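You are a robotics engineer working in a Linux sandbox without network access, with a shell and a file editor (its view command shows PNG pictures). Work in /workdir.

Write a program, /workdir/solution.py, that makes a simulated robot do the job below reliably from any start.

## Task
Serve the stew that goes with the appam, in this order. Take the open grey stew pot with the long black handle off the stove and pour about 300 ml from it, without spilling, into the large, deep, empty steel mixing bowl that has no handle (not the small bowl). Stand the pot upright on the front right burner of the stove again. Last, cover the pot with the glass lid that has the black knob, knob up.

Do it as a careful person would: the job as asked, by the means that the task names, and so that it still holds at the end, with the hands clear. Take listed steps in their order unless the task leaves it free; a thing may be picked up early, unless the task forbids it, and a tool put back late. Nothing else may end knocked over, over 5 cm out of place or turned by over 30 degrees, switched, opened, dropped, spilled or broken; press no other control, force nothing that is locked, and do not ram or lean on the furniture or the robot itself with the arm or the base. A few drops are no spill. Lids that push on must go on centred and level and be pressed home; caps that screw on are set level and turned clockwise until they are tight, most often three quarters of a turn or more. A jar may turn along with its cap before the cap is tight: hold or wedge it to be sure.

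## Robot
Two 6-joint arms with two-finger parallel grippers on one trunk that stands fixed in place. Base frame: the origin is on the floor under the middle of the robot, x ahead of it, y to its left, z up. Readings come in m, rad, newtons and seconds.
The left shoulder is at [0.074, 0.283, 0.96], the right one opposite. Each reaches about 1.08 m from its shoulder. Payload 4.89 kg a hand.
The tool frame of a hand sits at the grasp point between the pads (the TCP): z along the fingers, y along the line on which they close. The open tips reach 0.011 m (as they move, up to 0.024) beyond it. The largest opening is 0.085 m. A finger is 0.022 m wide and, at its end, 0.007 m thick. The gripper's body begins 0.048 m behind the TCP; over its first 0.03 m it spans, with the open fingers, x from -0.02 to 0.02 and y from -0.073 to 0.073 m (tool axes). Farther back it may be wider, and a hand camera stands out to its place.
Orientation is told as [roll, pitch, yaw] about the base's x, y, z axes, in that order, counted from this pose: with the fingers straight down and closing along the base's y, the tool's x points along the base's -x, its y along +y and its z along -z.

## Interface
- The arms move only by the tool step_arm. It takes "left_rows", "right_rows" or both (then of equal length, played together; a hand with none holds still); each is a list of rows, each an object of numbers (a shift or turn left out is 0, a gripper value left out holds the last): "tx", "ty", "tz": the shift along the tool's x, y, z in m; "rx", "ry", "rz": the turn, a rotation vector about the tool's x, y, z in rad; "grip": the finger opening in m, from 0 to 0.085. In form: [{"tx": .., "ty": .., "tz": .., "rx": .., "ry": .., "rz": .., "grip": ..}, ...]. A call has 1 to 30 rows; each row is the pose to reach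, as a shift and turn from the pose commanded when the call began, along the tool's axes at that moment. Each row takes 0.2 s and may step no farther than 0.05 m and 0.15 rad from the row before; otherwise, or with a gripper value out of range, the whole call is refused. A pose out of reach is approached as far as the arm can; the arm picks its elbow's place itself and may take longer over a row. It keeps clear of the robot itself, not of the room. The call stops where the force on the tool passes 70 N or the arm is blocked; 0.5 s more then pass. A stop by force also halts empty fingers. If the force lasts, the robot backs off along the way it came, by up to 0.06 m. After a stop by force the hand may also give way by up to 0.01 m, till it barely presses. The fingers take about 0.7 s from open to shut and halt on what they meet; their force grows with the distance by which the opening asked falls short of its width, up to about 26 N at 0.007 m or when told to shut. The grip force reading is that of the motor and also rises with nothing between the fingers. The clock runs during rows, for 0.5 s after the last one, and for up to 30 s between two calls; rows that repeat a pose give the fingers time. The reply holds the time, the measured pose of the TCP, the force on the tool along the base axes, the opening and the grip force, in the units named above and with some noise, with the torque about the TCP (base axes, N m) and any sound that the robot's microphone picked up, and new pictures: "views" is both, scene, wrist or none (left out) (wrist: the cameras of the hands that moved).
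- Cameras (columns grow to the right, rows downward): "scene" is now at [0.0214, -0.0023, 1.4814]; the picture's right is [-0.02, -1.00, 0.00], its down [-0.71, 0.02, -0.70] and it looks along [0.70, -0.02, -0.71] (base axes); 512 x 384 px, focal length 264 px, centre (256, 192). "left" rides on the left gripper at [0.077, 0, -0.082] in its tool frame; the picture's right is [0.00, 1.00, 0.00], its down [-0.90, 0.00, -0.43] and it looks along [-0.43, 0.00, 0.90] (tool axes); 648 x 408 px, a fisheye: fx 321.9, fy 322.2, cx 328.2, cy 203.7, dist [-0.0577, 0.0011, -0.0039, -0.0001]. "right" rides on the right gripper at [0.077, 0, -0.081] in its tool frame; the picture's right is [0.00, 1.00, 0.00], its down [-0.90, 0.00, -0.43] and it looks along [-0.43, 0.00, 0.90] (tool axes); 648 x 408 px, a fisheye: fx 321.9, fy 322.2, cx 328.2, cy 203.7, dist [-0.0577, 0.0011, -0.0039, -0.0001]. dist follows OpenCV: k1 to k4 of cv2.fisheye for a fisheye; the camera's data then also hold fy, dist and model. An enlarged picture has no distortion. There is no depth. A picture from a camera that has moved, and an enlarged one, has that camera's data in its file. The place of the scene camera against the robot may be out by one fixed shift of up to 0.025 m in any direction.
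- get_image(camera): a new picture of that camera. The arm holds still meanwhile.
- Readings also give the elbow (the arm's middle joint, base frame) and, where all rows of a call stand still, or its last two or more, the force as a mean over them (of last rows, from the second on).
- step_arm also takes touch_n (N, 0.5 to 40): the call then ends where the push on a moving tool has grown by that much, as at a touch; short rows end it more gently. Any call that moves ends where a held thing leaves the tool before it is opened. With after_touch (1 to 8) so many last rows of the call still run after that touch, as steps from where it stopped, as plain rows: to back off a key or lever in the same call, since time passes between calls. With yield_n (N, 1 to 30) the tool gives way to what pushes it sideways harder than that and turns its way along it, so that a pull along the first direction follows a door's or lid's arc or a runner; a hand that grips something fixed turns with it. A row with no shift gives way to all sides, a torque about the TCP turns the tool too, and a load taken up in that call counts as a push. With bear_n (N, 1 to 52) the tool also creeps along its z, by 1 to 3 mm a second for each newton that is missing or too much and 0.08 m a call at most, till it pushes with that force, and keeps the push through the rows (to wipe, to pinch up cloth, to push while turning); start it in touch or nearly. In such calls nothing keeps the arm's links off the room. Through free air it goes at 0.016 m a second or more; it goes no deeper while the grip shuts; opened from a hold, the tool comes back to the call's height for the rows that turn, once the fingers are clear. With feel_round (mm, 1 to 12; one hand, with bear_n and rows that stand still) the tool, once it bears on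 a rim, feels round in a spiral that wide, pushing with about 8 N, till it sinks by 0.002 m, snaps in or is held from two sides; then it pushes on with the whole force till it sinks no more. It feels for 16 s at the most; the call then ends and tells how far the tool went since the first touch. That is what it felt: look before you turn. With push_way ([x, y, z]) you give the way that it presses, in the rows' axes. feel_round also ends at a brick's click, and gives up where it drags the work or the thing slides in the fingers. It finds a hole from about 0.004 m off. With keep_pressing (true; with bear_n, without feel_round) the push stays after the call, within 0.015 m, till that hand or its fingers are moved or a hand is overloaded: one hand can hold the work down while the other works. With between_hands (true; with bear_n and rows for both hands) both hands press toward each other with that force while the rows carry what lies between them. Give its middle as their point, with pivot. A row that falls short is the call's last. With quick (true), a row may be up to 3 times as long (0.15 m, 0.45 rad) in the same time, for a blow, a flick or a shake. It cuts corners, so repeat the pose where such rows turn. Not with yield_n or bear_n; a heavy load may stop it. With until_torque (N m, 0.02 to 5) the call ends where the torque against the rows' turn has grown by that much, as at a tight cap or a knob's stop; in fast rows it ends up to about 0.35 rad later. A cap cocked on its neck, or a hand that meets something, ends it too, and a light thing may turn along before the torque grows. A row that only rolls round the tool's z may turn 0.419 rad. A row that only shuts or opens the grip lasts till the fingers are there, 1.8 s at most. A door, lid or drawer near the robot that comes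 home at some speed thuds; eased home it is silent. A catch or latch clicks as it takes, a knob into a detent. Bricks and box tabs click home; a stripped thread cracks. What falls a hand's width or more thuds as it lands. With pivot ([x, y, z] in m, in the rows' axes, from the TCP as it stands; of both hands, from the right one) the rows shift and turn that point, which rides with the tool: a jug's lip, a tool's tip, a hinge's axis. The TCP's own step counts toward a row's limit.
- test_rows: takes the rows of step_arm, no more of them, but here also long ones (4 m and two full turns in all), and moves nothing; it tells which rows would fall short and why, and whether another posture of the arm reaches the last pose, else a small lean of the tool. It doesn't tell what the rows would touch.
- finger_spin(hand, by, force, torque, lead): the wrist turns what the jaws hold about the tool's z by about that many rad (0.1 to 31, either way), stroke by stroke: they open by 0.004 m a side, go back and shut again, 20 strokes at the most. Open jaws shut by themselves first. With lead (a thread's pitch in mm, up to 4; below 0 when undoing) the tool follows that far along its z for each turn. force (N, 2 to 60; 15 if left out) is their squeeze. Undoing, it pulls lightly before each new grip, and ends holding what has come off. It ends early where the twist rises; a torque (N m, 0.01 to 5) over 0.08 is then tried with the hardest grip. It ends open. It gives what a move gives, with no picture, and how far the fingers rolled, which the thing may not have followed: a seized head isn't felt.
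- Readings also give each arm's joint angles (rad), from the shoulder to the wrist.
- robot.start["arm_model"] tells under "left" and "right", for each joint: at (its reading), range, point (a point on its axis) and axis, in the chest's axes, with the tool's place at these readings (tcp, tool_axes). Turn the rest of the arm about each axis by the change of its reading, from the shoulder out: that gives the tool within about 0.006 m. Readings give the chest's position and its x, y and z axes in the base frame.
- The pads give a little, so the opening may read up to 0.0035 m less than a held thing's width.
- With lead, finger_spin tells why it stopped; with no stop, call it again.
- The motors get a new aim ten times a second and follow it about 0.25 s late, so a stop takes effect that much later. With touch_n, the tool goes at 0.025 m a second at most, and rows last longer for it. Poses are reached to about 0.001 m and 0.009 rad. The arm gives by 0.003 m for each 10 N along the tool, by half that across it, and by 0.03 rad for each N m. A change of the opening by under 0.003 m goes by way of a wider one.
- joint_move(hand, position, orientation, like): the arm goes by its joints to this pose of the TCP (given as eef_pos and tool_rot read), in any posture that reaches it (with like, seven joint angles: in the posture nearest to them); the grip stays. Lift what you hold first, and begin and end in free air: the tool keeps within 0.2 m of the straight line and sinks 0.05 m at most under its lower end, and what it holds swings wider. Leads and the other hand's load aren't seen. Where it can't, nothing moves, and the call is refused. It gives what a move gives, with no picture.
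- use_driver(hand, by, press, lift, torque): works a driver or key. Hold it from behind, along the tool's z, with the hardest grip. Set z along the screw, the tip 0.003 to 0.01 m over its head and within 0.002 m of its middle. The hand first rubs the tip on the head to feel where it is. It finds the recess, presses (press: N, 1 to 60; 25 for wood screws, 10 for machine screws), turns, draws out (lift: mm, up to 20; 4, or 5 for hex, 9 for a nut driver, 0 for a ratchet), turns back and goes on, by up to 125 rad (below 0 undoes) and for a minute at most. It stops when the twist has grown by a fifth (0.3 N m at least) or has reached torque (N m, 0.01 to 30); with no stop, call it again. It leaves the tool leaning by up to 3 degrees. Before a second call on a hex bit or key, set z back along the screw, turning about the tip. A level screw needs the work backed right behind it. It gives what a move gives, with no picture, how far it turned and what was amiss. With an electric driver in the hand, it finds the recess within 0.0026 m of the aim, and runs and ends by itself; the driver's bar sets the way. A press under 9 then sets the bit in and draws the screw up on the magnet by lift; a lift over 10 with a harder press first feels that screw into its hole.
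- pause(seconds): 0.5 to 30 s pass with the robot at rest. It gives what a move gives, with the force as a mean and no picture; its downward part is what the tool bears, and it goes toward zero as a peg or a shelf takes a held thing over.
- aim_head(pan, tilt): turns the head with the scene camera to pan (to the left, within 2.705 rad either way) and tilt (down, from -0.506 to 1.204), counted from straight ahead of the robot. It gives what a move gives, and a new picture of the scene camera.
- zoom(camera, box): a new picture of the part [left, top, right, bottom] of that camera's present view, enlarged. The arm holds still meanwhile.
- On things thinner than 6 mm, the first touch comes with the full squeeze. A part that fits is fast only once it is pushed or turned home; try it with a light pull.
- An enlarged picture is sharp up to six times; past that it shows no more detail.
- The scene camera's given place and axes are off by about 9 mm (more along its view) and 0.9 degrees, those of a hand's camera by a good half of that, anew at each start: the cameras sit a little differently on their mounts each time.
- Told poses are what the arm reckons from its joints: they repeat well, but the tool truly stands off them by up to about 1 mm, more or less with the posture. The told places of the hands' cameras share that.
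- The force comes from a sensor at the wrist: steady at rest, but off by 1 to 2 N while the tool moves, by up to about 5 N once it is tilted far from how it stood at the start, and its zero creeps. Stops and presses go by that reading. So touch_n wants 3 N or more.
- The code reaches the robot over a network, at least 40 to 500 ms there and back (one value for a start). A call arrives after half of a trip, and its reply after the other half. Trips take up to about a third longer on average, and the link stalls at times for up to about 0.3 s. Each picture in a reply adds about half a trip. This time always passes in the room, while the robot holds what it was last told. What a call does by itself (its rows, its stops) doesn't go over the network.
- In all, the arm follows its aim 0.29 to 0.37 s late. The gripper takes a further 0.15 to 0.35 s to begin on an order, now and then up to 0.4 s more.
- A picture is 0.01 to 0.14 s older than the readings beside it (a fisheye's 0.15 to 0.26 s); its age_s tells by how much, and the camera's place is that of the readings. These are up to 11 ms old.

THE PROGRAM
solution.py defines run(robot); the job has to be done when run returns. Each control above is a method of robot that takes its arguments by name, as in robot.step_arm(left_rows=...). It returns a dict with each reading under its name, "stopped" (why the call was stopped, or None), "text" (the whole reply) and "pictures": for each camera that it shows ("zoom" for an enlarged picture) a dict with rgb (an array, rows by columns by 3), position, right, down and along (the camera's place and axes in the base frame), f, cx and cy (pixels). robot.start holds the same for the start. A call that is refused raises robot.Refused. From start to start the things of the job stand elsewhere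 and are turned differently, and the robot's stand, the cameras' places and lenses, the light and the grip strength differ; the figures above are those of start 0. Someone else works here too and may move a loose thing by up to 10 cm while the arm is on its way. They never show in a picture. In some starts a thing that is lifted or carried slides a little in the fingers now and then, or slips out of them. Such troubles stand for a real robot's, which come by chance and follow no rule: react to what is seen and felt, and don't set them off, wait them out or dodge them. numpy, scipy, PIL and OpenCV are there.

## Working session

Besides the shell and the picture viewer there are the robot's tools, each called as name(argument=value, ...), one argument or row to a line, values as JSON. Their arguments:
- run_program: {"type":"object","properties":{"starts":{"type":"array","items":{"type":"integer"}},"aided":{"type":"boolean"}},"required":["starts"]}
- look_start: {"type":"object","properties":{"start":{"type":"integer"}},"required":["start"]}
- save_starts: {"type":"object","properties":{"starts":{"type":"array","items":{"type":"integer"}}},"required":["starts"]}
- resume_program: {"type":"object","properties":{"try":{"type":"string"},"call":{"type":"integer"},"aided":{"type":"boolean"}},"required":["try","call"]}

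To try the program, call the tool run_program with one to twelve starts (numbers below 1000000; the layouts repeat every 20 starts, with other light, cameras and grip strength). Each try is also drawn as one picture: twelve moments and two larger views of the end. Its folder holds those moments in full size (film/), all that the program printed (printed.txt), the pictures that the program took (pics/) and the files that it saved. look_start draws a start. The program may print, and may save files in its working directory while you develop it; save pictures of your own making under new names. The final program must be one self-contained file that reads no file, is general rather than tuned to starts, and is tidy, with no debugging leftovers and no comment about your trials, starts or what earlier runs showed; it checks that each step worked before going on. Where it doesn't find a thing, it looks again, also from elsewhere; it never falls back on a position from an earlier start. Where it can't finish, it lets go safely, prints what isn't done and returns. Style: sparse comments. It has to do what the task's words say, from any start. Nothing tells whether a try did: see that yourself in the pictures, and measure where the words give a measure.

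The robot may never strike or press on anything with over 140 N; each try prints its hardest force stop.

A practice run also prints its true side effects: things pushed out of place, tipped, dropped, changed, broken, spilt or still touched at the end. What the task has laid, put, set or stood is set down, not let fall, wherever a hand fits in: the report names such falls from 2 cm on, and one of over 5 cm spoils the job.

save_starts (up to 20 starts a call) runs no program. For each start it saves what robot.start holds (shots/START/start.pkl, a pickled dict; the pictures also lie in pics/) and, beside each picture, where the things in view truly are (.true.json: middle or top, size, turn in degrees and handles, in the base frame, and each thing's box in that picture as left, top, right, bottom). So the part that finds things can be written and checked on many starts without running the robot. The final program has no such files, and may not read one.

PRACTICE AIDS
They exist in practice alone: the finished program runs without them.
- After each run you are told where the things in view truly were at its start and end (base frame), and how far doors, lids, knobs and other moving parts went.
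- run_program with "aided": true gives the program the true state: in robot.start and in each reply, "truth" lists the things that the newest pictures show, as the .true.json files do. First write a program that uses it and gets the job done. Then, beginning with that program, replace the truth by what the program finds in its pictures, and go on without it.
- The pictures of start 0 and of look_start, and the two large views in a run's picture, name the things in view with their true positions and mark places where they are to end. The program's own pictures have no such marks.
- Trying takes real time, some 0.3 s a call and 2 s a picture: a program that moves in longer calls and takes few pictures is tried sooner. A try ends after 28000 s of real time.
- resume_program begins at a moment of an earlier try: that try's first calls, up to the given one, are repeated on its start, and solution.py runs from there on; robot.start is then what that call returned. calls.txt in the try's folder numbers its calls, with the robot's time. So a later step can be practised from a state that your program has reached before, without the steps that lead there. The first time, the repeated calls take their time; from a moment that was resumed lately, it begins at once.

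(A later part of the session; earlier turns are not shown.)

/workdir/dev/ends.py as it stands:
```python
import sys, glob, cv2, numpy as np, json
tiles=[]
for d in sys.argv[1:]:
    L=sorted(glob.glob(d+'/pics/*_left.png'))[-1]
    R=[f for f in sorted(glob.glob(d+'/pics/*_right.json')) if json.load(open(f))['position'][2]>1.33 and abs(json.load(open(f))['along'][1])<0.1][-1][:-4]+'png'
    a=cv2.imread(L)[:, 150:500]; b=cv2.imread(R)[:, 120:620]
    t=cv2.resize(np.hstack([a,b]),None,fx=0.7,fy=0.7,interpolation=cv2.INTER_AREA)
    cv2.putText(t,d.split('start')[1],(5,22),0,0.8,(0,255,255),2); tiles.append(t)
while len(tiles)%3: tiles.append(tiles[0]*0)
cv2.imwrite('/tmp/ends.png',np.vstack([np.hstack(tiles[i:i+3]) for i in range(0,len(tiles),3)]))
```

run_program(
  starts=[120,121,122,123,124,125,126,127,128,129],
)

```text
start 120: the program ran to its end; ended at 301 s after 163 calls; force stops 0; side effects: none; picture: runs/047_start120/film.png
truly, at the start (base frame, m): stew pot middle [0.743, 0.354, 0.985], turned -90.0 degrees; steel mixing bowl middle [0.545, 0.046, 0.847], turned 88.0 degrees; large glass lid middle [0.531, -0.365, 0.829], turned -78.0 degrees
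truly, at the end (base frame, m): stew pot middle [0.761, 0.366, 0.985], turned -99.0 degrees; steel mixing bowl middle [0.545, 0.046, 0.847], turned 88.0 degrees; front right burner top [0.792, 0.35, 0.941], turned -90.0 degrees; large glass lid middle [0.792, 0.35, 1.051], turned -27.0 degrees; pan support middle [0.792, 0.349, 0.917], turned -44.0 degrees; burner head middle [0.792, 0.35, 0.909], turned 48.0 degrees; pan support middle [1.027, 0.35, 0.916], turned -60.0 degrees; burner head middle [1.027, 0.35, 0.909], turned 0.0 degrees; front right burner knob middle [0.616, 0.34, 0.854], turned to 0.0 degrees (shut 0.0, open 150.0); back right burner knob middle [0.616, 0.46, 0.854], turned to 0.0 degrees (shut 0.0, open 150.0); fluted dinner plate middle [0.758, 0.721, 0.949], turned -90.0 degrees; appam pancake middle [0.756, 0.725, 0.948]; pan support middle [0.792, 0.7, 0.916], turned -70.0 degrees; burner head middle [0.792, 0.7, 0.909], turned -30.0 degrees
truly, parts that move: front right burner knob turns from 0 (shut) to 150 (open) degrees: 0 at the start, 0 to 0 on the way, 0 at the end; back right burner knob turns from 0 (shut) to 150 (open) degrees: 0 at the start, 0 to 0 on the way, 0 at the end; back left burner knob turns from 0 (shut) to 150 (open) degrees: 150 at the start, 150 to 150 on the way, 150 at the end; front left burner knob turns from 0 (shut) to 150 (open) degrees: 0 at the start, 0 to 0 on the way, 0 at the end; top drawer slides from 0 (shut) to 475 (open) mm: 0 at the start, 0 to 0 on the way, 0 at the end; second drawer slides from 0 (shut) to 475 (open) mm: 0 at the start, 0 to 0 on the way, 0 at the end
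Trouble: the lid's knob was missed
Done: about 300 ml served, the pot is back on its burner and covered.

start 121: the program ran to its end; ended at 283 s after 155 calls; force stops 0; side effects: none; picture: runs/047_start121/film.png
truly, at the start (base frame, m): stew pot middle [0.793, 0.304, 0.985], turned -90.0 degrees; steel mixing bowl middle [0.606, -0.114, 0.847], turned -113.0 degrees; large glass lid middle [0.592, -0.423, 0.829], turned -170.0 degrees
truly, at the end (base frame, m): stew pot middle [0.808, 0.312, 0.985], turned -93.0 degrees; steel mixing bowl middle [0.606, -0.114, 0.847], turned -113.0 degrees; large glass lid middle [0.844, 0.296, 1.052], turned -123.0 degrees; pan support middle [0.842, 0.3, 0.917], turned -44.0 degrees; burner head middle [0.842, 0.3, 0.909], turned 48.0 degrees; pan support middle [1.077, 0.3, 0.916], turned -60.0 degrees; burner head middle [1.077, 0.3, 0.909], turned 0.0 degrees; front right burner knob middle [0.666, 0.29, 0.854], turned to 0.0 degrees (shut 0.0, open 150.0); back right burner knob middle [0.666, 0.41, 0.854], turned to 0.0 degrees (shut 0.0, open 150.0); fluted dinner plate middle [0.808, 0.671, 0.949], turned -90.0 degrees; appam pancake middle [0.806, 0.675, 0.948]; pan support middle [0.842, 0.65, 0.916], turned -70.0 degrees; back left burner knob middle [0.666, 0.54, 0.854], turned to 150.0 degrees (shut 0.0, open 150.0)
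truly, parts that move: front right burner knob turns from 0 (shut) to 150 (open) degrees: 0 at the start, 0 to 0 on the way, 0 at the end; back right burner knob turns from 0 (shut) to 150 (open) degrees: 0 at the start, 0 to 0 on the way, 0 at the end; back left burner knob turns from 0 (shut) to 150 (open) degrees: 150 at the start, 150 to 150 on the way, 150 at the end; front left burner knob turns from 0 (shut) to 150 (open) degrees: 0 at the start, 0 to 0 on the way, 0 at the end; top drawer slides from 0 (shut) to 475 (open) mm: 0 at the start, 0 to 0 on the way, 0 at the end; second drawer slides from 0 (shut) to 475 (open) mm: 0 at the start, 0 to 0 on the way, 0 at the end
Done: about 300 ml served, the pot is back on its burner and covered.

start 122: the program ran to its end; ended at 279 s after 155 calls; force stops 0; side effects: none; picture: runs/047_start122/film.png
truly, at the start (base frame, m): stew pot middle [0.743, 0.304, 0.985], turned -90.0 degrees; steel mixing bowl middle [0.605, 0.025, 0.847], turned 95.0 degrees; large glass lid middle [0.553, -0.472, 0.829], turned -67.0 degrees; front right burner knob middle [0.616, 0.29, 0.854], turned to 0.0 degrees (shut 0.0, open 150.0); back right burner knob middle [0.616, 0.41, 0.854], turned to 0.0 degrees (shut 0.0, open 150.0); pan support middle [0.792, 0.3, 0.917], turned -44.0 degrees
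truly, at the end (base frame, m): stew pot middle [0.759, 0.313, 0.985], turned -94.0 degrees; steel mixing bowl middle [0.605, 0.025, 0.847], turned 95.0 degrees; large glass lid middle [0.797, 0.296, 1.052], turned -18.0 degrees; pan support middle [0.793, 0.299, 0.917], turned -44.0 degrees; burner head middle [0.792, 0.3, 0.909], turned 48.0 degrees; pan support middle [1.027, 0.3, 0.916], turned -60.0 degrees; burner head middle [1.027, 0.3, 0.909], turned 0.0 degrees; front right burner knob middle [0.616, 0.29, 0.854], turned to 0.0 degrees (shut 0.0, open 150.0); back right burner knob middle [0.616, 0.41, 0.854], turned to 0.0 degrees (shut 0.0, open 150.0); fluted dinner plate middle [0.758, 0.671, 0.949], turned -90.0 degrees; appam pancake middle [0.756, 0.675, 0.948]; pan support middle [0.792, 0.65, 0.916], turned -70.0 degrees; back left burner knob middle [0.616, 0.54, 0.854], turned to 150.0 degrees (shut 0.0, open 150.0); burner head middle [0.792, 0.65, 0.909], turned -30.0 degrees
truly, parts that move: front right burner knob turns from 0 (shut) to 150 (open) degrees: 0 at the start, 0 to 0 on the way, 0 at the end; back right burner knob turns from 0 (shut) to 150 (open) degrees: 0 at the start, 0 to 0 on the way, 0 at the end; back left burner knob turns from 0 (shut) to 150 (open) degrees: 150 at the start, 150 to 150 on the way, 150 at the end; front left burner knob turns from 0 (shut) to 150 (open) degrees: 0 at the start, 0 to 0 on the way, 0 at the end; top drawer slides from 0 (shut) to 475 (open) mm: 0 at the start, 0 to 0 on the way, 0 at the end; second drawer slides from 0 (shut) to 475 (open) mm: 0 at the start, 0 to 0 on the way, 0 at the end
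Done: about 300 ml served, the pot is back on its burner and covered.

start 123: the program ran to its end; ended at 279 s after 158 calls; force stops 0; side effects: none; picture: runs/047_start123/film.png
truly, at the start (base frame, m): stew pot middle [0.693, 0.254, 0.985], turned -90.0 degrees; steel mixing bowl middle [0.547, -0.04, 0.847], turned -12.0 degrees; large glass lid middle [0.507, -0.485, 0.829], turned 158.0 degrees; front right burner knob middle [0.566, 0.24, 0.854], turned to 0.0 degrees (shut 0.0, open 150.0); back right burner knob middle [0.566, 0.36, 0.854], turned to 0.0 degrees (shut 0.0, open 150.0); pan support middle [0.742, 0.25, 0.917], turned -44.0 degrees; back left burner knob middle [0.566, 0.49, 0.854], turned to 150.0 degrees (shut 0.0, open 150.0)
truly, at the end (base frame, m): stew pot middle [0.709, 0.266, 0.985], turned -103.0 degrees; steel mixing bowl middle [0.547, -0.04, 0.847], turned -12.0 degrees; large glass lid middle [0.738, 0.246, 1.052], turned -155.0 degrees; pan support middle [0.742, 0.25, 0.917], turned -44.0 degrees; burner head middle [0.742, 0.25, 0.909], turned 48.0 degrees; pan support middle [0.977, 0.25, 0.916], turned -60.0 degrees; burner head middle [0.977, 0.25, 0.909], turned 0.0 degrees; front right burner knob middle [0.566, 0.24, 0.854], turned to 0.0 degrees (shut 0.0, open 150.0); back right burner knob middle [0.566, 0.36, 0.854], turned to 0.0 degrees (shut 0.0, open 150.0); fluted dinner plate middle [0.708, 0.621, 0.949], turned -90.0 degrees; appam pancake middle [0.706, 0.625, 0.948]; back left burner knob middle [0.566, 0.49, 0.854], turned to 150.0 degrees (shut 0.0, open 150.0); pan support middle [0.742, 0.6, 0.916], turned -70.0 degrees
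truly, parts that move: front right burner knob turns from 0 (shut) to 150 (open) degrees: 0 at the start, 0 to 0 on the way, 0 at the end; back right burner knob turns from 0 (shut) to 150 (open) degrees: 0 at the start, 0 to 0 on the way, 0 at the end; back left burner knob turns from 0 (shut) to 150 (open) degrees: 150 at the start, 150 to 150 on the way, 150 at the end; front left burner knob turns from 0 (shut) to 150 (open) degrees: 0 at the start, 0 to 0 on the way, 0 at the end; top drawer slides from 0 (shut) to 475 (open) mm: 0 at the start, 0 to 0 on the way, 0 at the end; second drawer slides from 0 (shut) to 475 (open) mm: 0 at the start, 0 to 0 on the way, 0 at the end
Done: about 300 ml served, the pot is back on its burner and covered.

start 124: the program ran to its end; ended at 254 s after 134 calls; force stops 0; side effects: none; picture: runs/047_start124/film.png
truly, at the start (base frame, m): stew pot middle [0.793, 0.254, 0.985], turned -90.0 degrees; steel mixing bowl middle [0.609, -0.071, 0.847], turned -122.0 degrees; large glass lid middle [0.638, -0.324, 0.829], turned -88.0 degrees; front right burner knob middle [0.666, 0.24, 0.854], turned to 0.0 degrees (shut 0.0, open 150.0); back right burner knob middle [0.666, 0.36, 0.854], turned to 0.0 degrees (shut 0.0, open 150.0)
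truly, at the end (base frame, m): stew pot middle [0.808, 0.262, 0.985], turned -93.0 degrees; steel mixing bowl middle [0.609, -0.071, 0.847], turned -122.0 degrees; large glass lid middle [0.841, 0.248, 1.051], turned -48.0 degrees; pan support middle [0.842, 0.25, 0.917], turned -44.0 degrees; burner head middle [0.842, 0.25, 0.909], turned 48.0 degrees; pan support middle [1.077, 0.25, 0.916], turned -60.0 degrees; burner head middle [1.077, 0.25, 0.909], turned 0.0 degrees; front right burner knob middle [0.666, 0.24, 0.854], turned to 0.0 degrees (shut 0.0, open 150.0); back right burner knob middle [0.666, 0.36, 0.854], turned to 0.0 degrees (shut 0.0, open 150.0); fluted dinner plate middle [0.808, 0.621, 0.949], turned -90.0 degrees; appam pancake middle [0.806, 0.625, 0.948]; pan support middle [0.842, 0.6, 0.916], turned -70.0 degrees
truly, parts that move: front right burner knob turns from 0 (shut) to 150 (open) degrees: 0 at the start, 0 to 0 on the way, 0 at the end; back right burner knob turns from 0 (shut) to 150 (open) degrees: 0 at the start, 0 to 0 on the way, 0 at the end; back left burner knob turns from 0 (shut) to 150 (open) degrees: 150 at the start, 150 to 150 on the way, 150 at the end; front left burner knob turns from 0 (shut) to 150 (open) degrees: 0 at the start, 0 to 0 on the way, 0 at the end; top drawer slides from 0 (shut) to 475 (open) mm: 0 at the start, 0 to 0 on the way, 0 at the end; second drawer slides from 0 (shut) to 475 (open) mm: 0 at the start, 0 to 0 on the way, 0 at the end
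Done: about 300 ml served, the pot is back on its burner and covered.

start 125: the program ran to its end; ended at 304 s after 134 calls; force stops 0; side effects: none; picture: runs/047_start125/film.png
truly, at the start (base frame, m): stew pot middle [0.693, 0.304, 0.985], turned -90.0 degrees; steel mixing bowl middle [0.494, -0.013, 0.847], turned -84.0 degrees; large glass lid middle [0.49, -0.304, 0.829], turned 28.0 degrees
truly, at the end (base frame, m): stew pot middle [0.707, 0.311, 0.985], turned -92.0 degrees; steel mixing bowl middle [0.494, -0.013, 0.847], turned -84.0 degrees; large glass lid middle [0.743, 0.298, 1.052], turned 76.0 degrees; pan support middle [0.743, 0.3, 0.917], turned -44.0 degrees; burner head middle [0.742, 0.3, 0.909], turned 48.0 degrees; pan support middle [0.977, 0.3, 0.916], turned -60.0 degrees; burner head middle [0.977, 0.3, 0.909], turned 0.0 degrees; front right burner knob middle [0.566, 0.29, 0.854], turned to 0.0 degrees (shut 0.0, open 150.0); back right burner knob middle [0.566, 0.41, 0.854], turned to 0.0 degrees (shut 0.0, open 150.0); fluted dinner plate middle [0.708, 0.671, 0.949], turned -90.0 degrees; appam pancake middle [0.706, 0.675, 0.948]; pan support middle [0.742, 0.65, 0.916], turned -70.0 degrees; back left burner knob middle [0.566, 0.54, 0.854], turned to 150.0 degrees (shut 0.0, open 150.0); burner head middle [0.742, 0.65, 0.909], turned -30.0 degrees
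truly, parts that move: front right burner knob turns from 0 (shut) to 150 (open) degrees: 0 at the start, 0 to 0 on the way, 0 at the end; back right burner knob turns from 0 (shut) to 150 (open) degrees: 0 at the start, 0 to 0 on the way, 0 at the end; back left burner knob turns from 0 (shut) to 150 (open) degrees: 150 at the start, 150 to 150 on the way, 150 at the end; front left burner knob turns from 0 (shut) to 150 (open) degrees: 0 at the start, 0 to 0 on the way, 0 at the end; top drawer slides from 0 (shut) to 475 (open) mm: 0 at the start, 0 to 0 on the way, 0 at the end; second drawer slides from 0 (shut) to 475 (open) mm: 0 at the start, 0 to 0 on the way, 0 at the end
Done: about 300 ml served, the pot is back on its burner and covered.

start 126: the program ran to its end; ended at 244 s after 134 calls; force stops 0; side effects: none; picture: runs/047_start126/film.png
truly, at the start (base frame, m): stew pot middle [0.743, 0.354, 0.985], turned -90.0 degrees; steel mixing bowl middle [0.612, 0.011, 0.847], turned -3.0 degrees; large glass lid middle [0.532, -0.29, 0.829], turned 102.0 degrees; front right burner knob middle [0.616, 0.34, 0.854], turned to 0.0 degrees (shut 0.0, open 150.0); back right burner knob middle [0.616, 0.46, 0.854], turned to 0.0 degrees (shut 0.0, open 150.0)
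truly, at the end (base frame, m): stew pot middle [0.757, 0.361, 0.985], turned -93.0 degrees; steel mixing bowl middle [0.612, 0.011, 0.847], turned -3.0 degrees; large glass lid middle [0.794, 0.347, 1.051], turned 153.0 degrees; pan support middle [0.792, 0.35, 0.917], turned -44.0 degrees; burner head middle [0.792, 0.35, 0.909], turned 48.0 degrees; pan support middle [1.027, 0.35, 0.916], turned -60.0 degrees; burner head middle [1.027, 0.35, 0.909], turned 0.0 degrees; front right burner knob middle [0.616, 0.34, 0.854], turned to 0.0 degrees (shut 0.0, open 150.0); back right burner knob middle [0.616, 0.46, 0.854], turned to 0.0 degrees (shut 0.0, open 150.0); fluted dinner plate middle [0.758, 0.721, 0.949], turned -90.0 degrees; appam pancake middle [0.756, 0.725, 0.948]; pan support middle [0.792, 0.7, 0.916], turned -70.0 degrees; back left burner knob middle [0.616, 0.59, 0.854], turned to 150.0 degrees (shut 0.0, open 150.0); burner head middle [0.792, 0.7, 0.909], turned -30.0 degrees
truly, parts that move: front right burner knob turns from 0 (shut) to 150 (open) degrees: 0 at the start, 0 to 0 on the way, 0 at the end; back right burner knob turns from 0 (shut) to 150 (open) degrees: 0 at the start, 0 to 0 on the way, 0 at the end; back left burner knob turns from 0 (shut) to 150 (open) degrees: 150 at the start, 150 to 150 on the way, 150 at the end; front left burner knob turns from 0 (shut) to 150 (open) degrees: 0 at the start, 0 to 0 on the way, 0 at the end; top drawer slides from 0 (shut) to 475 (open) mm: 0 at the start, 0 to 0 on the way, 0 at the end; second drawer slides from 0 (shut) to 475 (open) mm: 0 at the start, 0 to 0 on the way, 0 at the end
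Done: about 300 ml served, the pot is back on its burner and covered.

start 127: the program ran to its end; ended at 299 s after 155 calls; force stops 0; side effects: none; picture: runs/047_start127/film.png
truly, at the start (base frame, m): stew pot middle [0.793, 0.254, 0.985], turned -90.0 degrees; steel mixing bowl middle [0.61, -0.057, 0.847], turned -42.0 degrees; large glass lid middle [0.631, -0.431, 0.829], turned 174.0 degrees; front right burner knob middle [0.666, 0.24, 0.854], turned to 0.0 degrees (shut 0.0, open 150.0); back right burner knob middle [0.666, 0.36, 0.854], turned to 0.0 degrees (shut 0.0, open 150.0)
truly, at the end (base frame, m): stew pot middle [0.809, 0.26, 0.985], turned -93.0 degrees; steel mixing bowl middle [0.61, -0.057, 0.847], turned -42.0 degrees; large glass lid middle [0.845, 0.244, 1.051], turned -140.0 degrees; pan support middle [0.843, 0.249, 0.917], turned -44.0 degrees; burner head middle [0.842, 0.25, 0.909], turned 48.0 degrees; pan support middle [1.077, 0.25, 0.916], turned -60.0 degrees; burner head middle [1.077, 0.25, 0.909], turned 0.0 degrees; front right burner knob middle [0.666, 0.24, 0.854], turned to 0.0 degrees (shut 0.0, open 150.0); back right burner knob middle [0.666, 0.36, 0.854], turned to 0.0 degrees (shut 0.0, open 150.0); fluted dinner plate middle [0.808, 0.621, 0.949], turned -90.0 degrees
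truly, parts that move: front right burner knob turns from 0 (shut) to 150 (open) degrees: 0 at the start, 0 to 0 on the way, 0 at the end; back right burner knob turns from 0 (shut) to 150 (open) degrees: 0 at the start, 0 to 0 on the way, 0 at the end; back left burner knob turns from 0 (shut) to 150 (open) degrees: 150 at the start, 150 to 150 on the way, 150 at the end; front left burner knob turns from 0 (shut) to 150 (open) degrees: 0 at the start, 0 to 0 on the way, 0 at the end; top drawer slides from 0 (shut) to 475 (open) mm: 0 at the start, 0 to 0 on the way, 0 at the end; second drawer slides from 0 (shut) to 475 (open) mm: 0 at the start, 0 to 0 on the way, 0 at the end
Done: about 300 ml served, the pot is back on its burner and covered.

start 128: the program ran to its end; ended at 235 s after 134 calls; force stops 0; side effects: none; picture: runs/047_start128/film.png
truly, at the start (base frame, m): stew pot middle [0.793, 0.304, 0.985], turned -90.0 degrees; steel mixing bowl middle [0.619, -0.044, 0.847], turned 87.0 degrees; large glass lid middle [0.603, -0.271, 0.829], turned -95.0 degrees
truly, at the end (base frame, m): stew pot middle [0.808, 0.312, 0.985], turned -93.0 degrees; steel mixing bowl middle [0.619, -0.044, 0.847], turned 87.0 degrees; large glass lid middle [0.842, 0.298, 1.051], turned -52.0 degrees; pan support middle [0.842, 0.299, 0.917], turned -44.0 degrees; burner head middle [0.842, 0.3, 0.909], turned 48.0 degrees; pan support middle [1.077, 0.3, 0.916], turned -60.0 degrees; burner head middle [1.077, 0.3, 0.909], turned 0.0 degrees; front right burner knob middle [0.666, 0.29, 0.854], turned to 0.0 degrees (shut 0.0, open 150.0); back right burner knob middle [0.666, 0.41, 0.854], turned to 0.0 degrees (shut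 0.0, open 150.0); fluted dinner plate middle [0.808, 0.671, 0.949], turned -90.0 degrees; appam pancake middle [0.806, 0.675, 0.948]; pan support middle [0.842, 0.65, 0.916], turned -70.0 degrees; back left burner knob middle [0.666, 0.54, 0.854], turned to 150.0 degrees (shut 0.0, open 150.0); burner head middle [0.842, 0.65, 0.909], turned -30.0 degrees
truly, parts that move: front right burner knob turns from 0 (shut) to 150 (open) degrees: 0 at the start, 0 to 0 on the way, 0 at the end; back right burner knob turns from 0 (shut) to 150 (open) degrees: 0 at the start, 0 to 0 on the way, 0 at the end; back left burner knob turns from 0 (shut) to 150 (open) degrees: 150 at the start, 150 to 150 on the way, 150 at the end; front left burner knob turns from 0 (shut) to 150 (open) degrees: 0 at the start, 0 to 0 on the way, 0 at the end; top drawer slides from 0 (shut) to 475 (open) mm: 0 at the start, 0 to 0 on the way, 0 at the end; second drawer slides from 0 (shut) to 475 (open) mm: 0 at the start, 0 to 0 on the way, 0 at the end
Done: about 300 ml served, the pot is back on its burner and covered.

start 129: the program ran to its end; ended at 244 s after 140 calls; force stops 0; side effects: none; picture: runs/047_start129/film.png
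truly, at the start (base frame, m): stew pot middle [0.743, 0.304, 0.985], turned -90.0 degrees; steel mixing bowl middle [0.566, 0.016, 0.847], turned 177.0 degrees; large glass lid middle [0.532, -0.256, 0.829], turned 87.0 degrees; front right burner knob middle [0.616, 0.29, 0.854], turned to 0.0 degrees (shut 0.0, open 150.0); back right burner knob middle [0.616, 0.41, 0.854], turned to 0.0 degrees (shut 0.0, open 150.0)
truly, at the end (base frame, m): stew pot middle [0.756, 0.312, 0.985], turned -94.0 degrees; steel mixing bowl middle [0.566, 0.016, 0.847], turned 177.0 degrees; large glass lid middle [0.791, 0.297, 1.052], turned 126.0 degrees; pan support middle [0.792, 0.3, 0.917], turned -44.0 degrees; burner head middle [0.792, 0.3, 0.909], turned 48.0 degrees; pan support middle [1.027, 0.3, 0.916], turned -60.0 degrees; burner head middle [1.027, 0.3, 0.909], turned 0.0 degrees; front right burner knob middle [0.616, 0.29, 0.854], turned to 0.0 degrees (shut 0.0, open 150.0); back right burner knob middle [0.616, 0.41, 0.854], turned to 0.0 degrees (shut 0.0, open 150.0); fluted dinner plate middle [0.758, 0.671, 0.949], turned -90.0 degrees; appam pancake middle [0.756, 0.675, 0.948]; pan support middle [0.792, 0.65, 0.916], turned -70.0 degrees; back left burner knob middle [0.616, 0.54, 0.854], turned to 150.0 degrees (shut 0.0, open 150.0); burner head middle [0.792, 0.65, 0.909], turned -30.0 degrees
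truly, parts that move: front right burner knob turns from 0 (shut) to 150 (open) degrees: 0 at the start, 0 to 0 on the way, 0 at the end; back right burner knob turns from 0 (shut) to 150 (open) degrees: 0 at the start, 0 to 0 on the way, 0 at the end; back left burner knob turns from 0 (shut) to 150 (open) degrees: 150 at the start, 150 to 150 on the way, 150 at the end; front left burner knob turns from 0 (shut) to 150 (open) degrees: 0 at the start, 0 to 0 on the way, 0 at the end; top drawer slides from 0 (shut) to 475 (open) mm: 0 at the start, 0 to 0 on the way, 0 at the end; second drawer slides from 0 (shut) to 475 (open) mm: 0 at the start, 0 to 0 on the way, 0 at the end
Done: about 300 ml served, the pot is back on its burner and covered.
```

```bash
cd /workdir; export OMP_NUM_THREADS=1; python dev/level.py runs/047_*; python dev/ends.py runs/047_*; cmp solution.py dev/final_047.py && echo same; sed -n '/get_image/p' runs/047_start120/calls.txt | tail -8; ls runs/047_start120/pics | tail -14
```

```text
runs/047_start120 depth 31.4 -> 43.3 mm (seen 1.00 0.99)  level (calibrated) says 305 ml, program says ['300']
runs/047_start121 depth 28.1 -> 39.2 mm (seen 1.00 0.98)  level (calibrated) says 276 ml, program says ['300']
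runs/047_start122 depth 29.7 -> 41.1 mm (seen 1.00 0.99)  level (calibrated) says 288 ml, program says ['300']
runs/047_start123 depth 29.5 -> 41.2 mm (seen 1.00 1.00)  level (calibrated) says 295 ml, program says ['300']
runs/047_start124 depth 28.6 -> 40.0 mm (seen 1.00 0.99)  level (calibrated) says 285 ml, program says ['300']
runs/047_start125 depth 30.7 -> 42.4 mm (seen 1.00 0.99)  level (calibrated) says 298 ml, program says ['300']
runs/047_start126 depth 28.2 -> 38.8 mm (seen 1.00 0.99)  level (calibrated) says 264 ml, program says ['300']
runs/047_start127 depth 28.1 -> 38.9 mm (seen 1.00 0.99)  level (calibrated) says 269 ml, program says ['300']
runs/047_start128 depth 29.6 -> 41.6 mm (seen 1.00 0.99)  level (calibrated) says 303 ml, program says ['300']
runs/047_start129 depth 29.8 -> 42.1 mm (seen 1.00 1.00)  level (calibrated) says 312 ml, program says ['300']
same
123 232.2 s get_image
126 234.0 s get_image
136 250.1 s get_image
138 253.6 s get_image
140 257.2 s get_image
145 268.1 s get_image
148 270.7 s get_image
163 300.8 s get_image
152_left.json
152_left.png
163_left.json
163_left.png
165_right.json
165_right.png
168_right.json
168_right.png
173_left.json
173_left.png
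177_left.json
177_left.png
193_left.json
193_left.png
```

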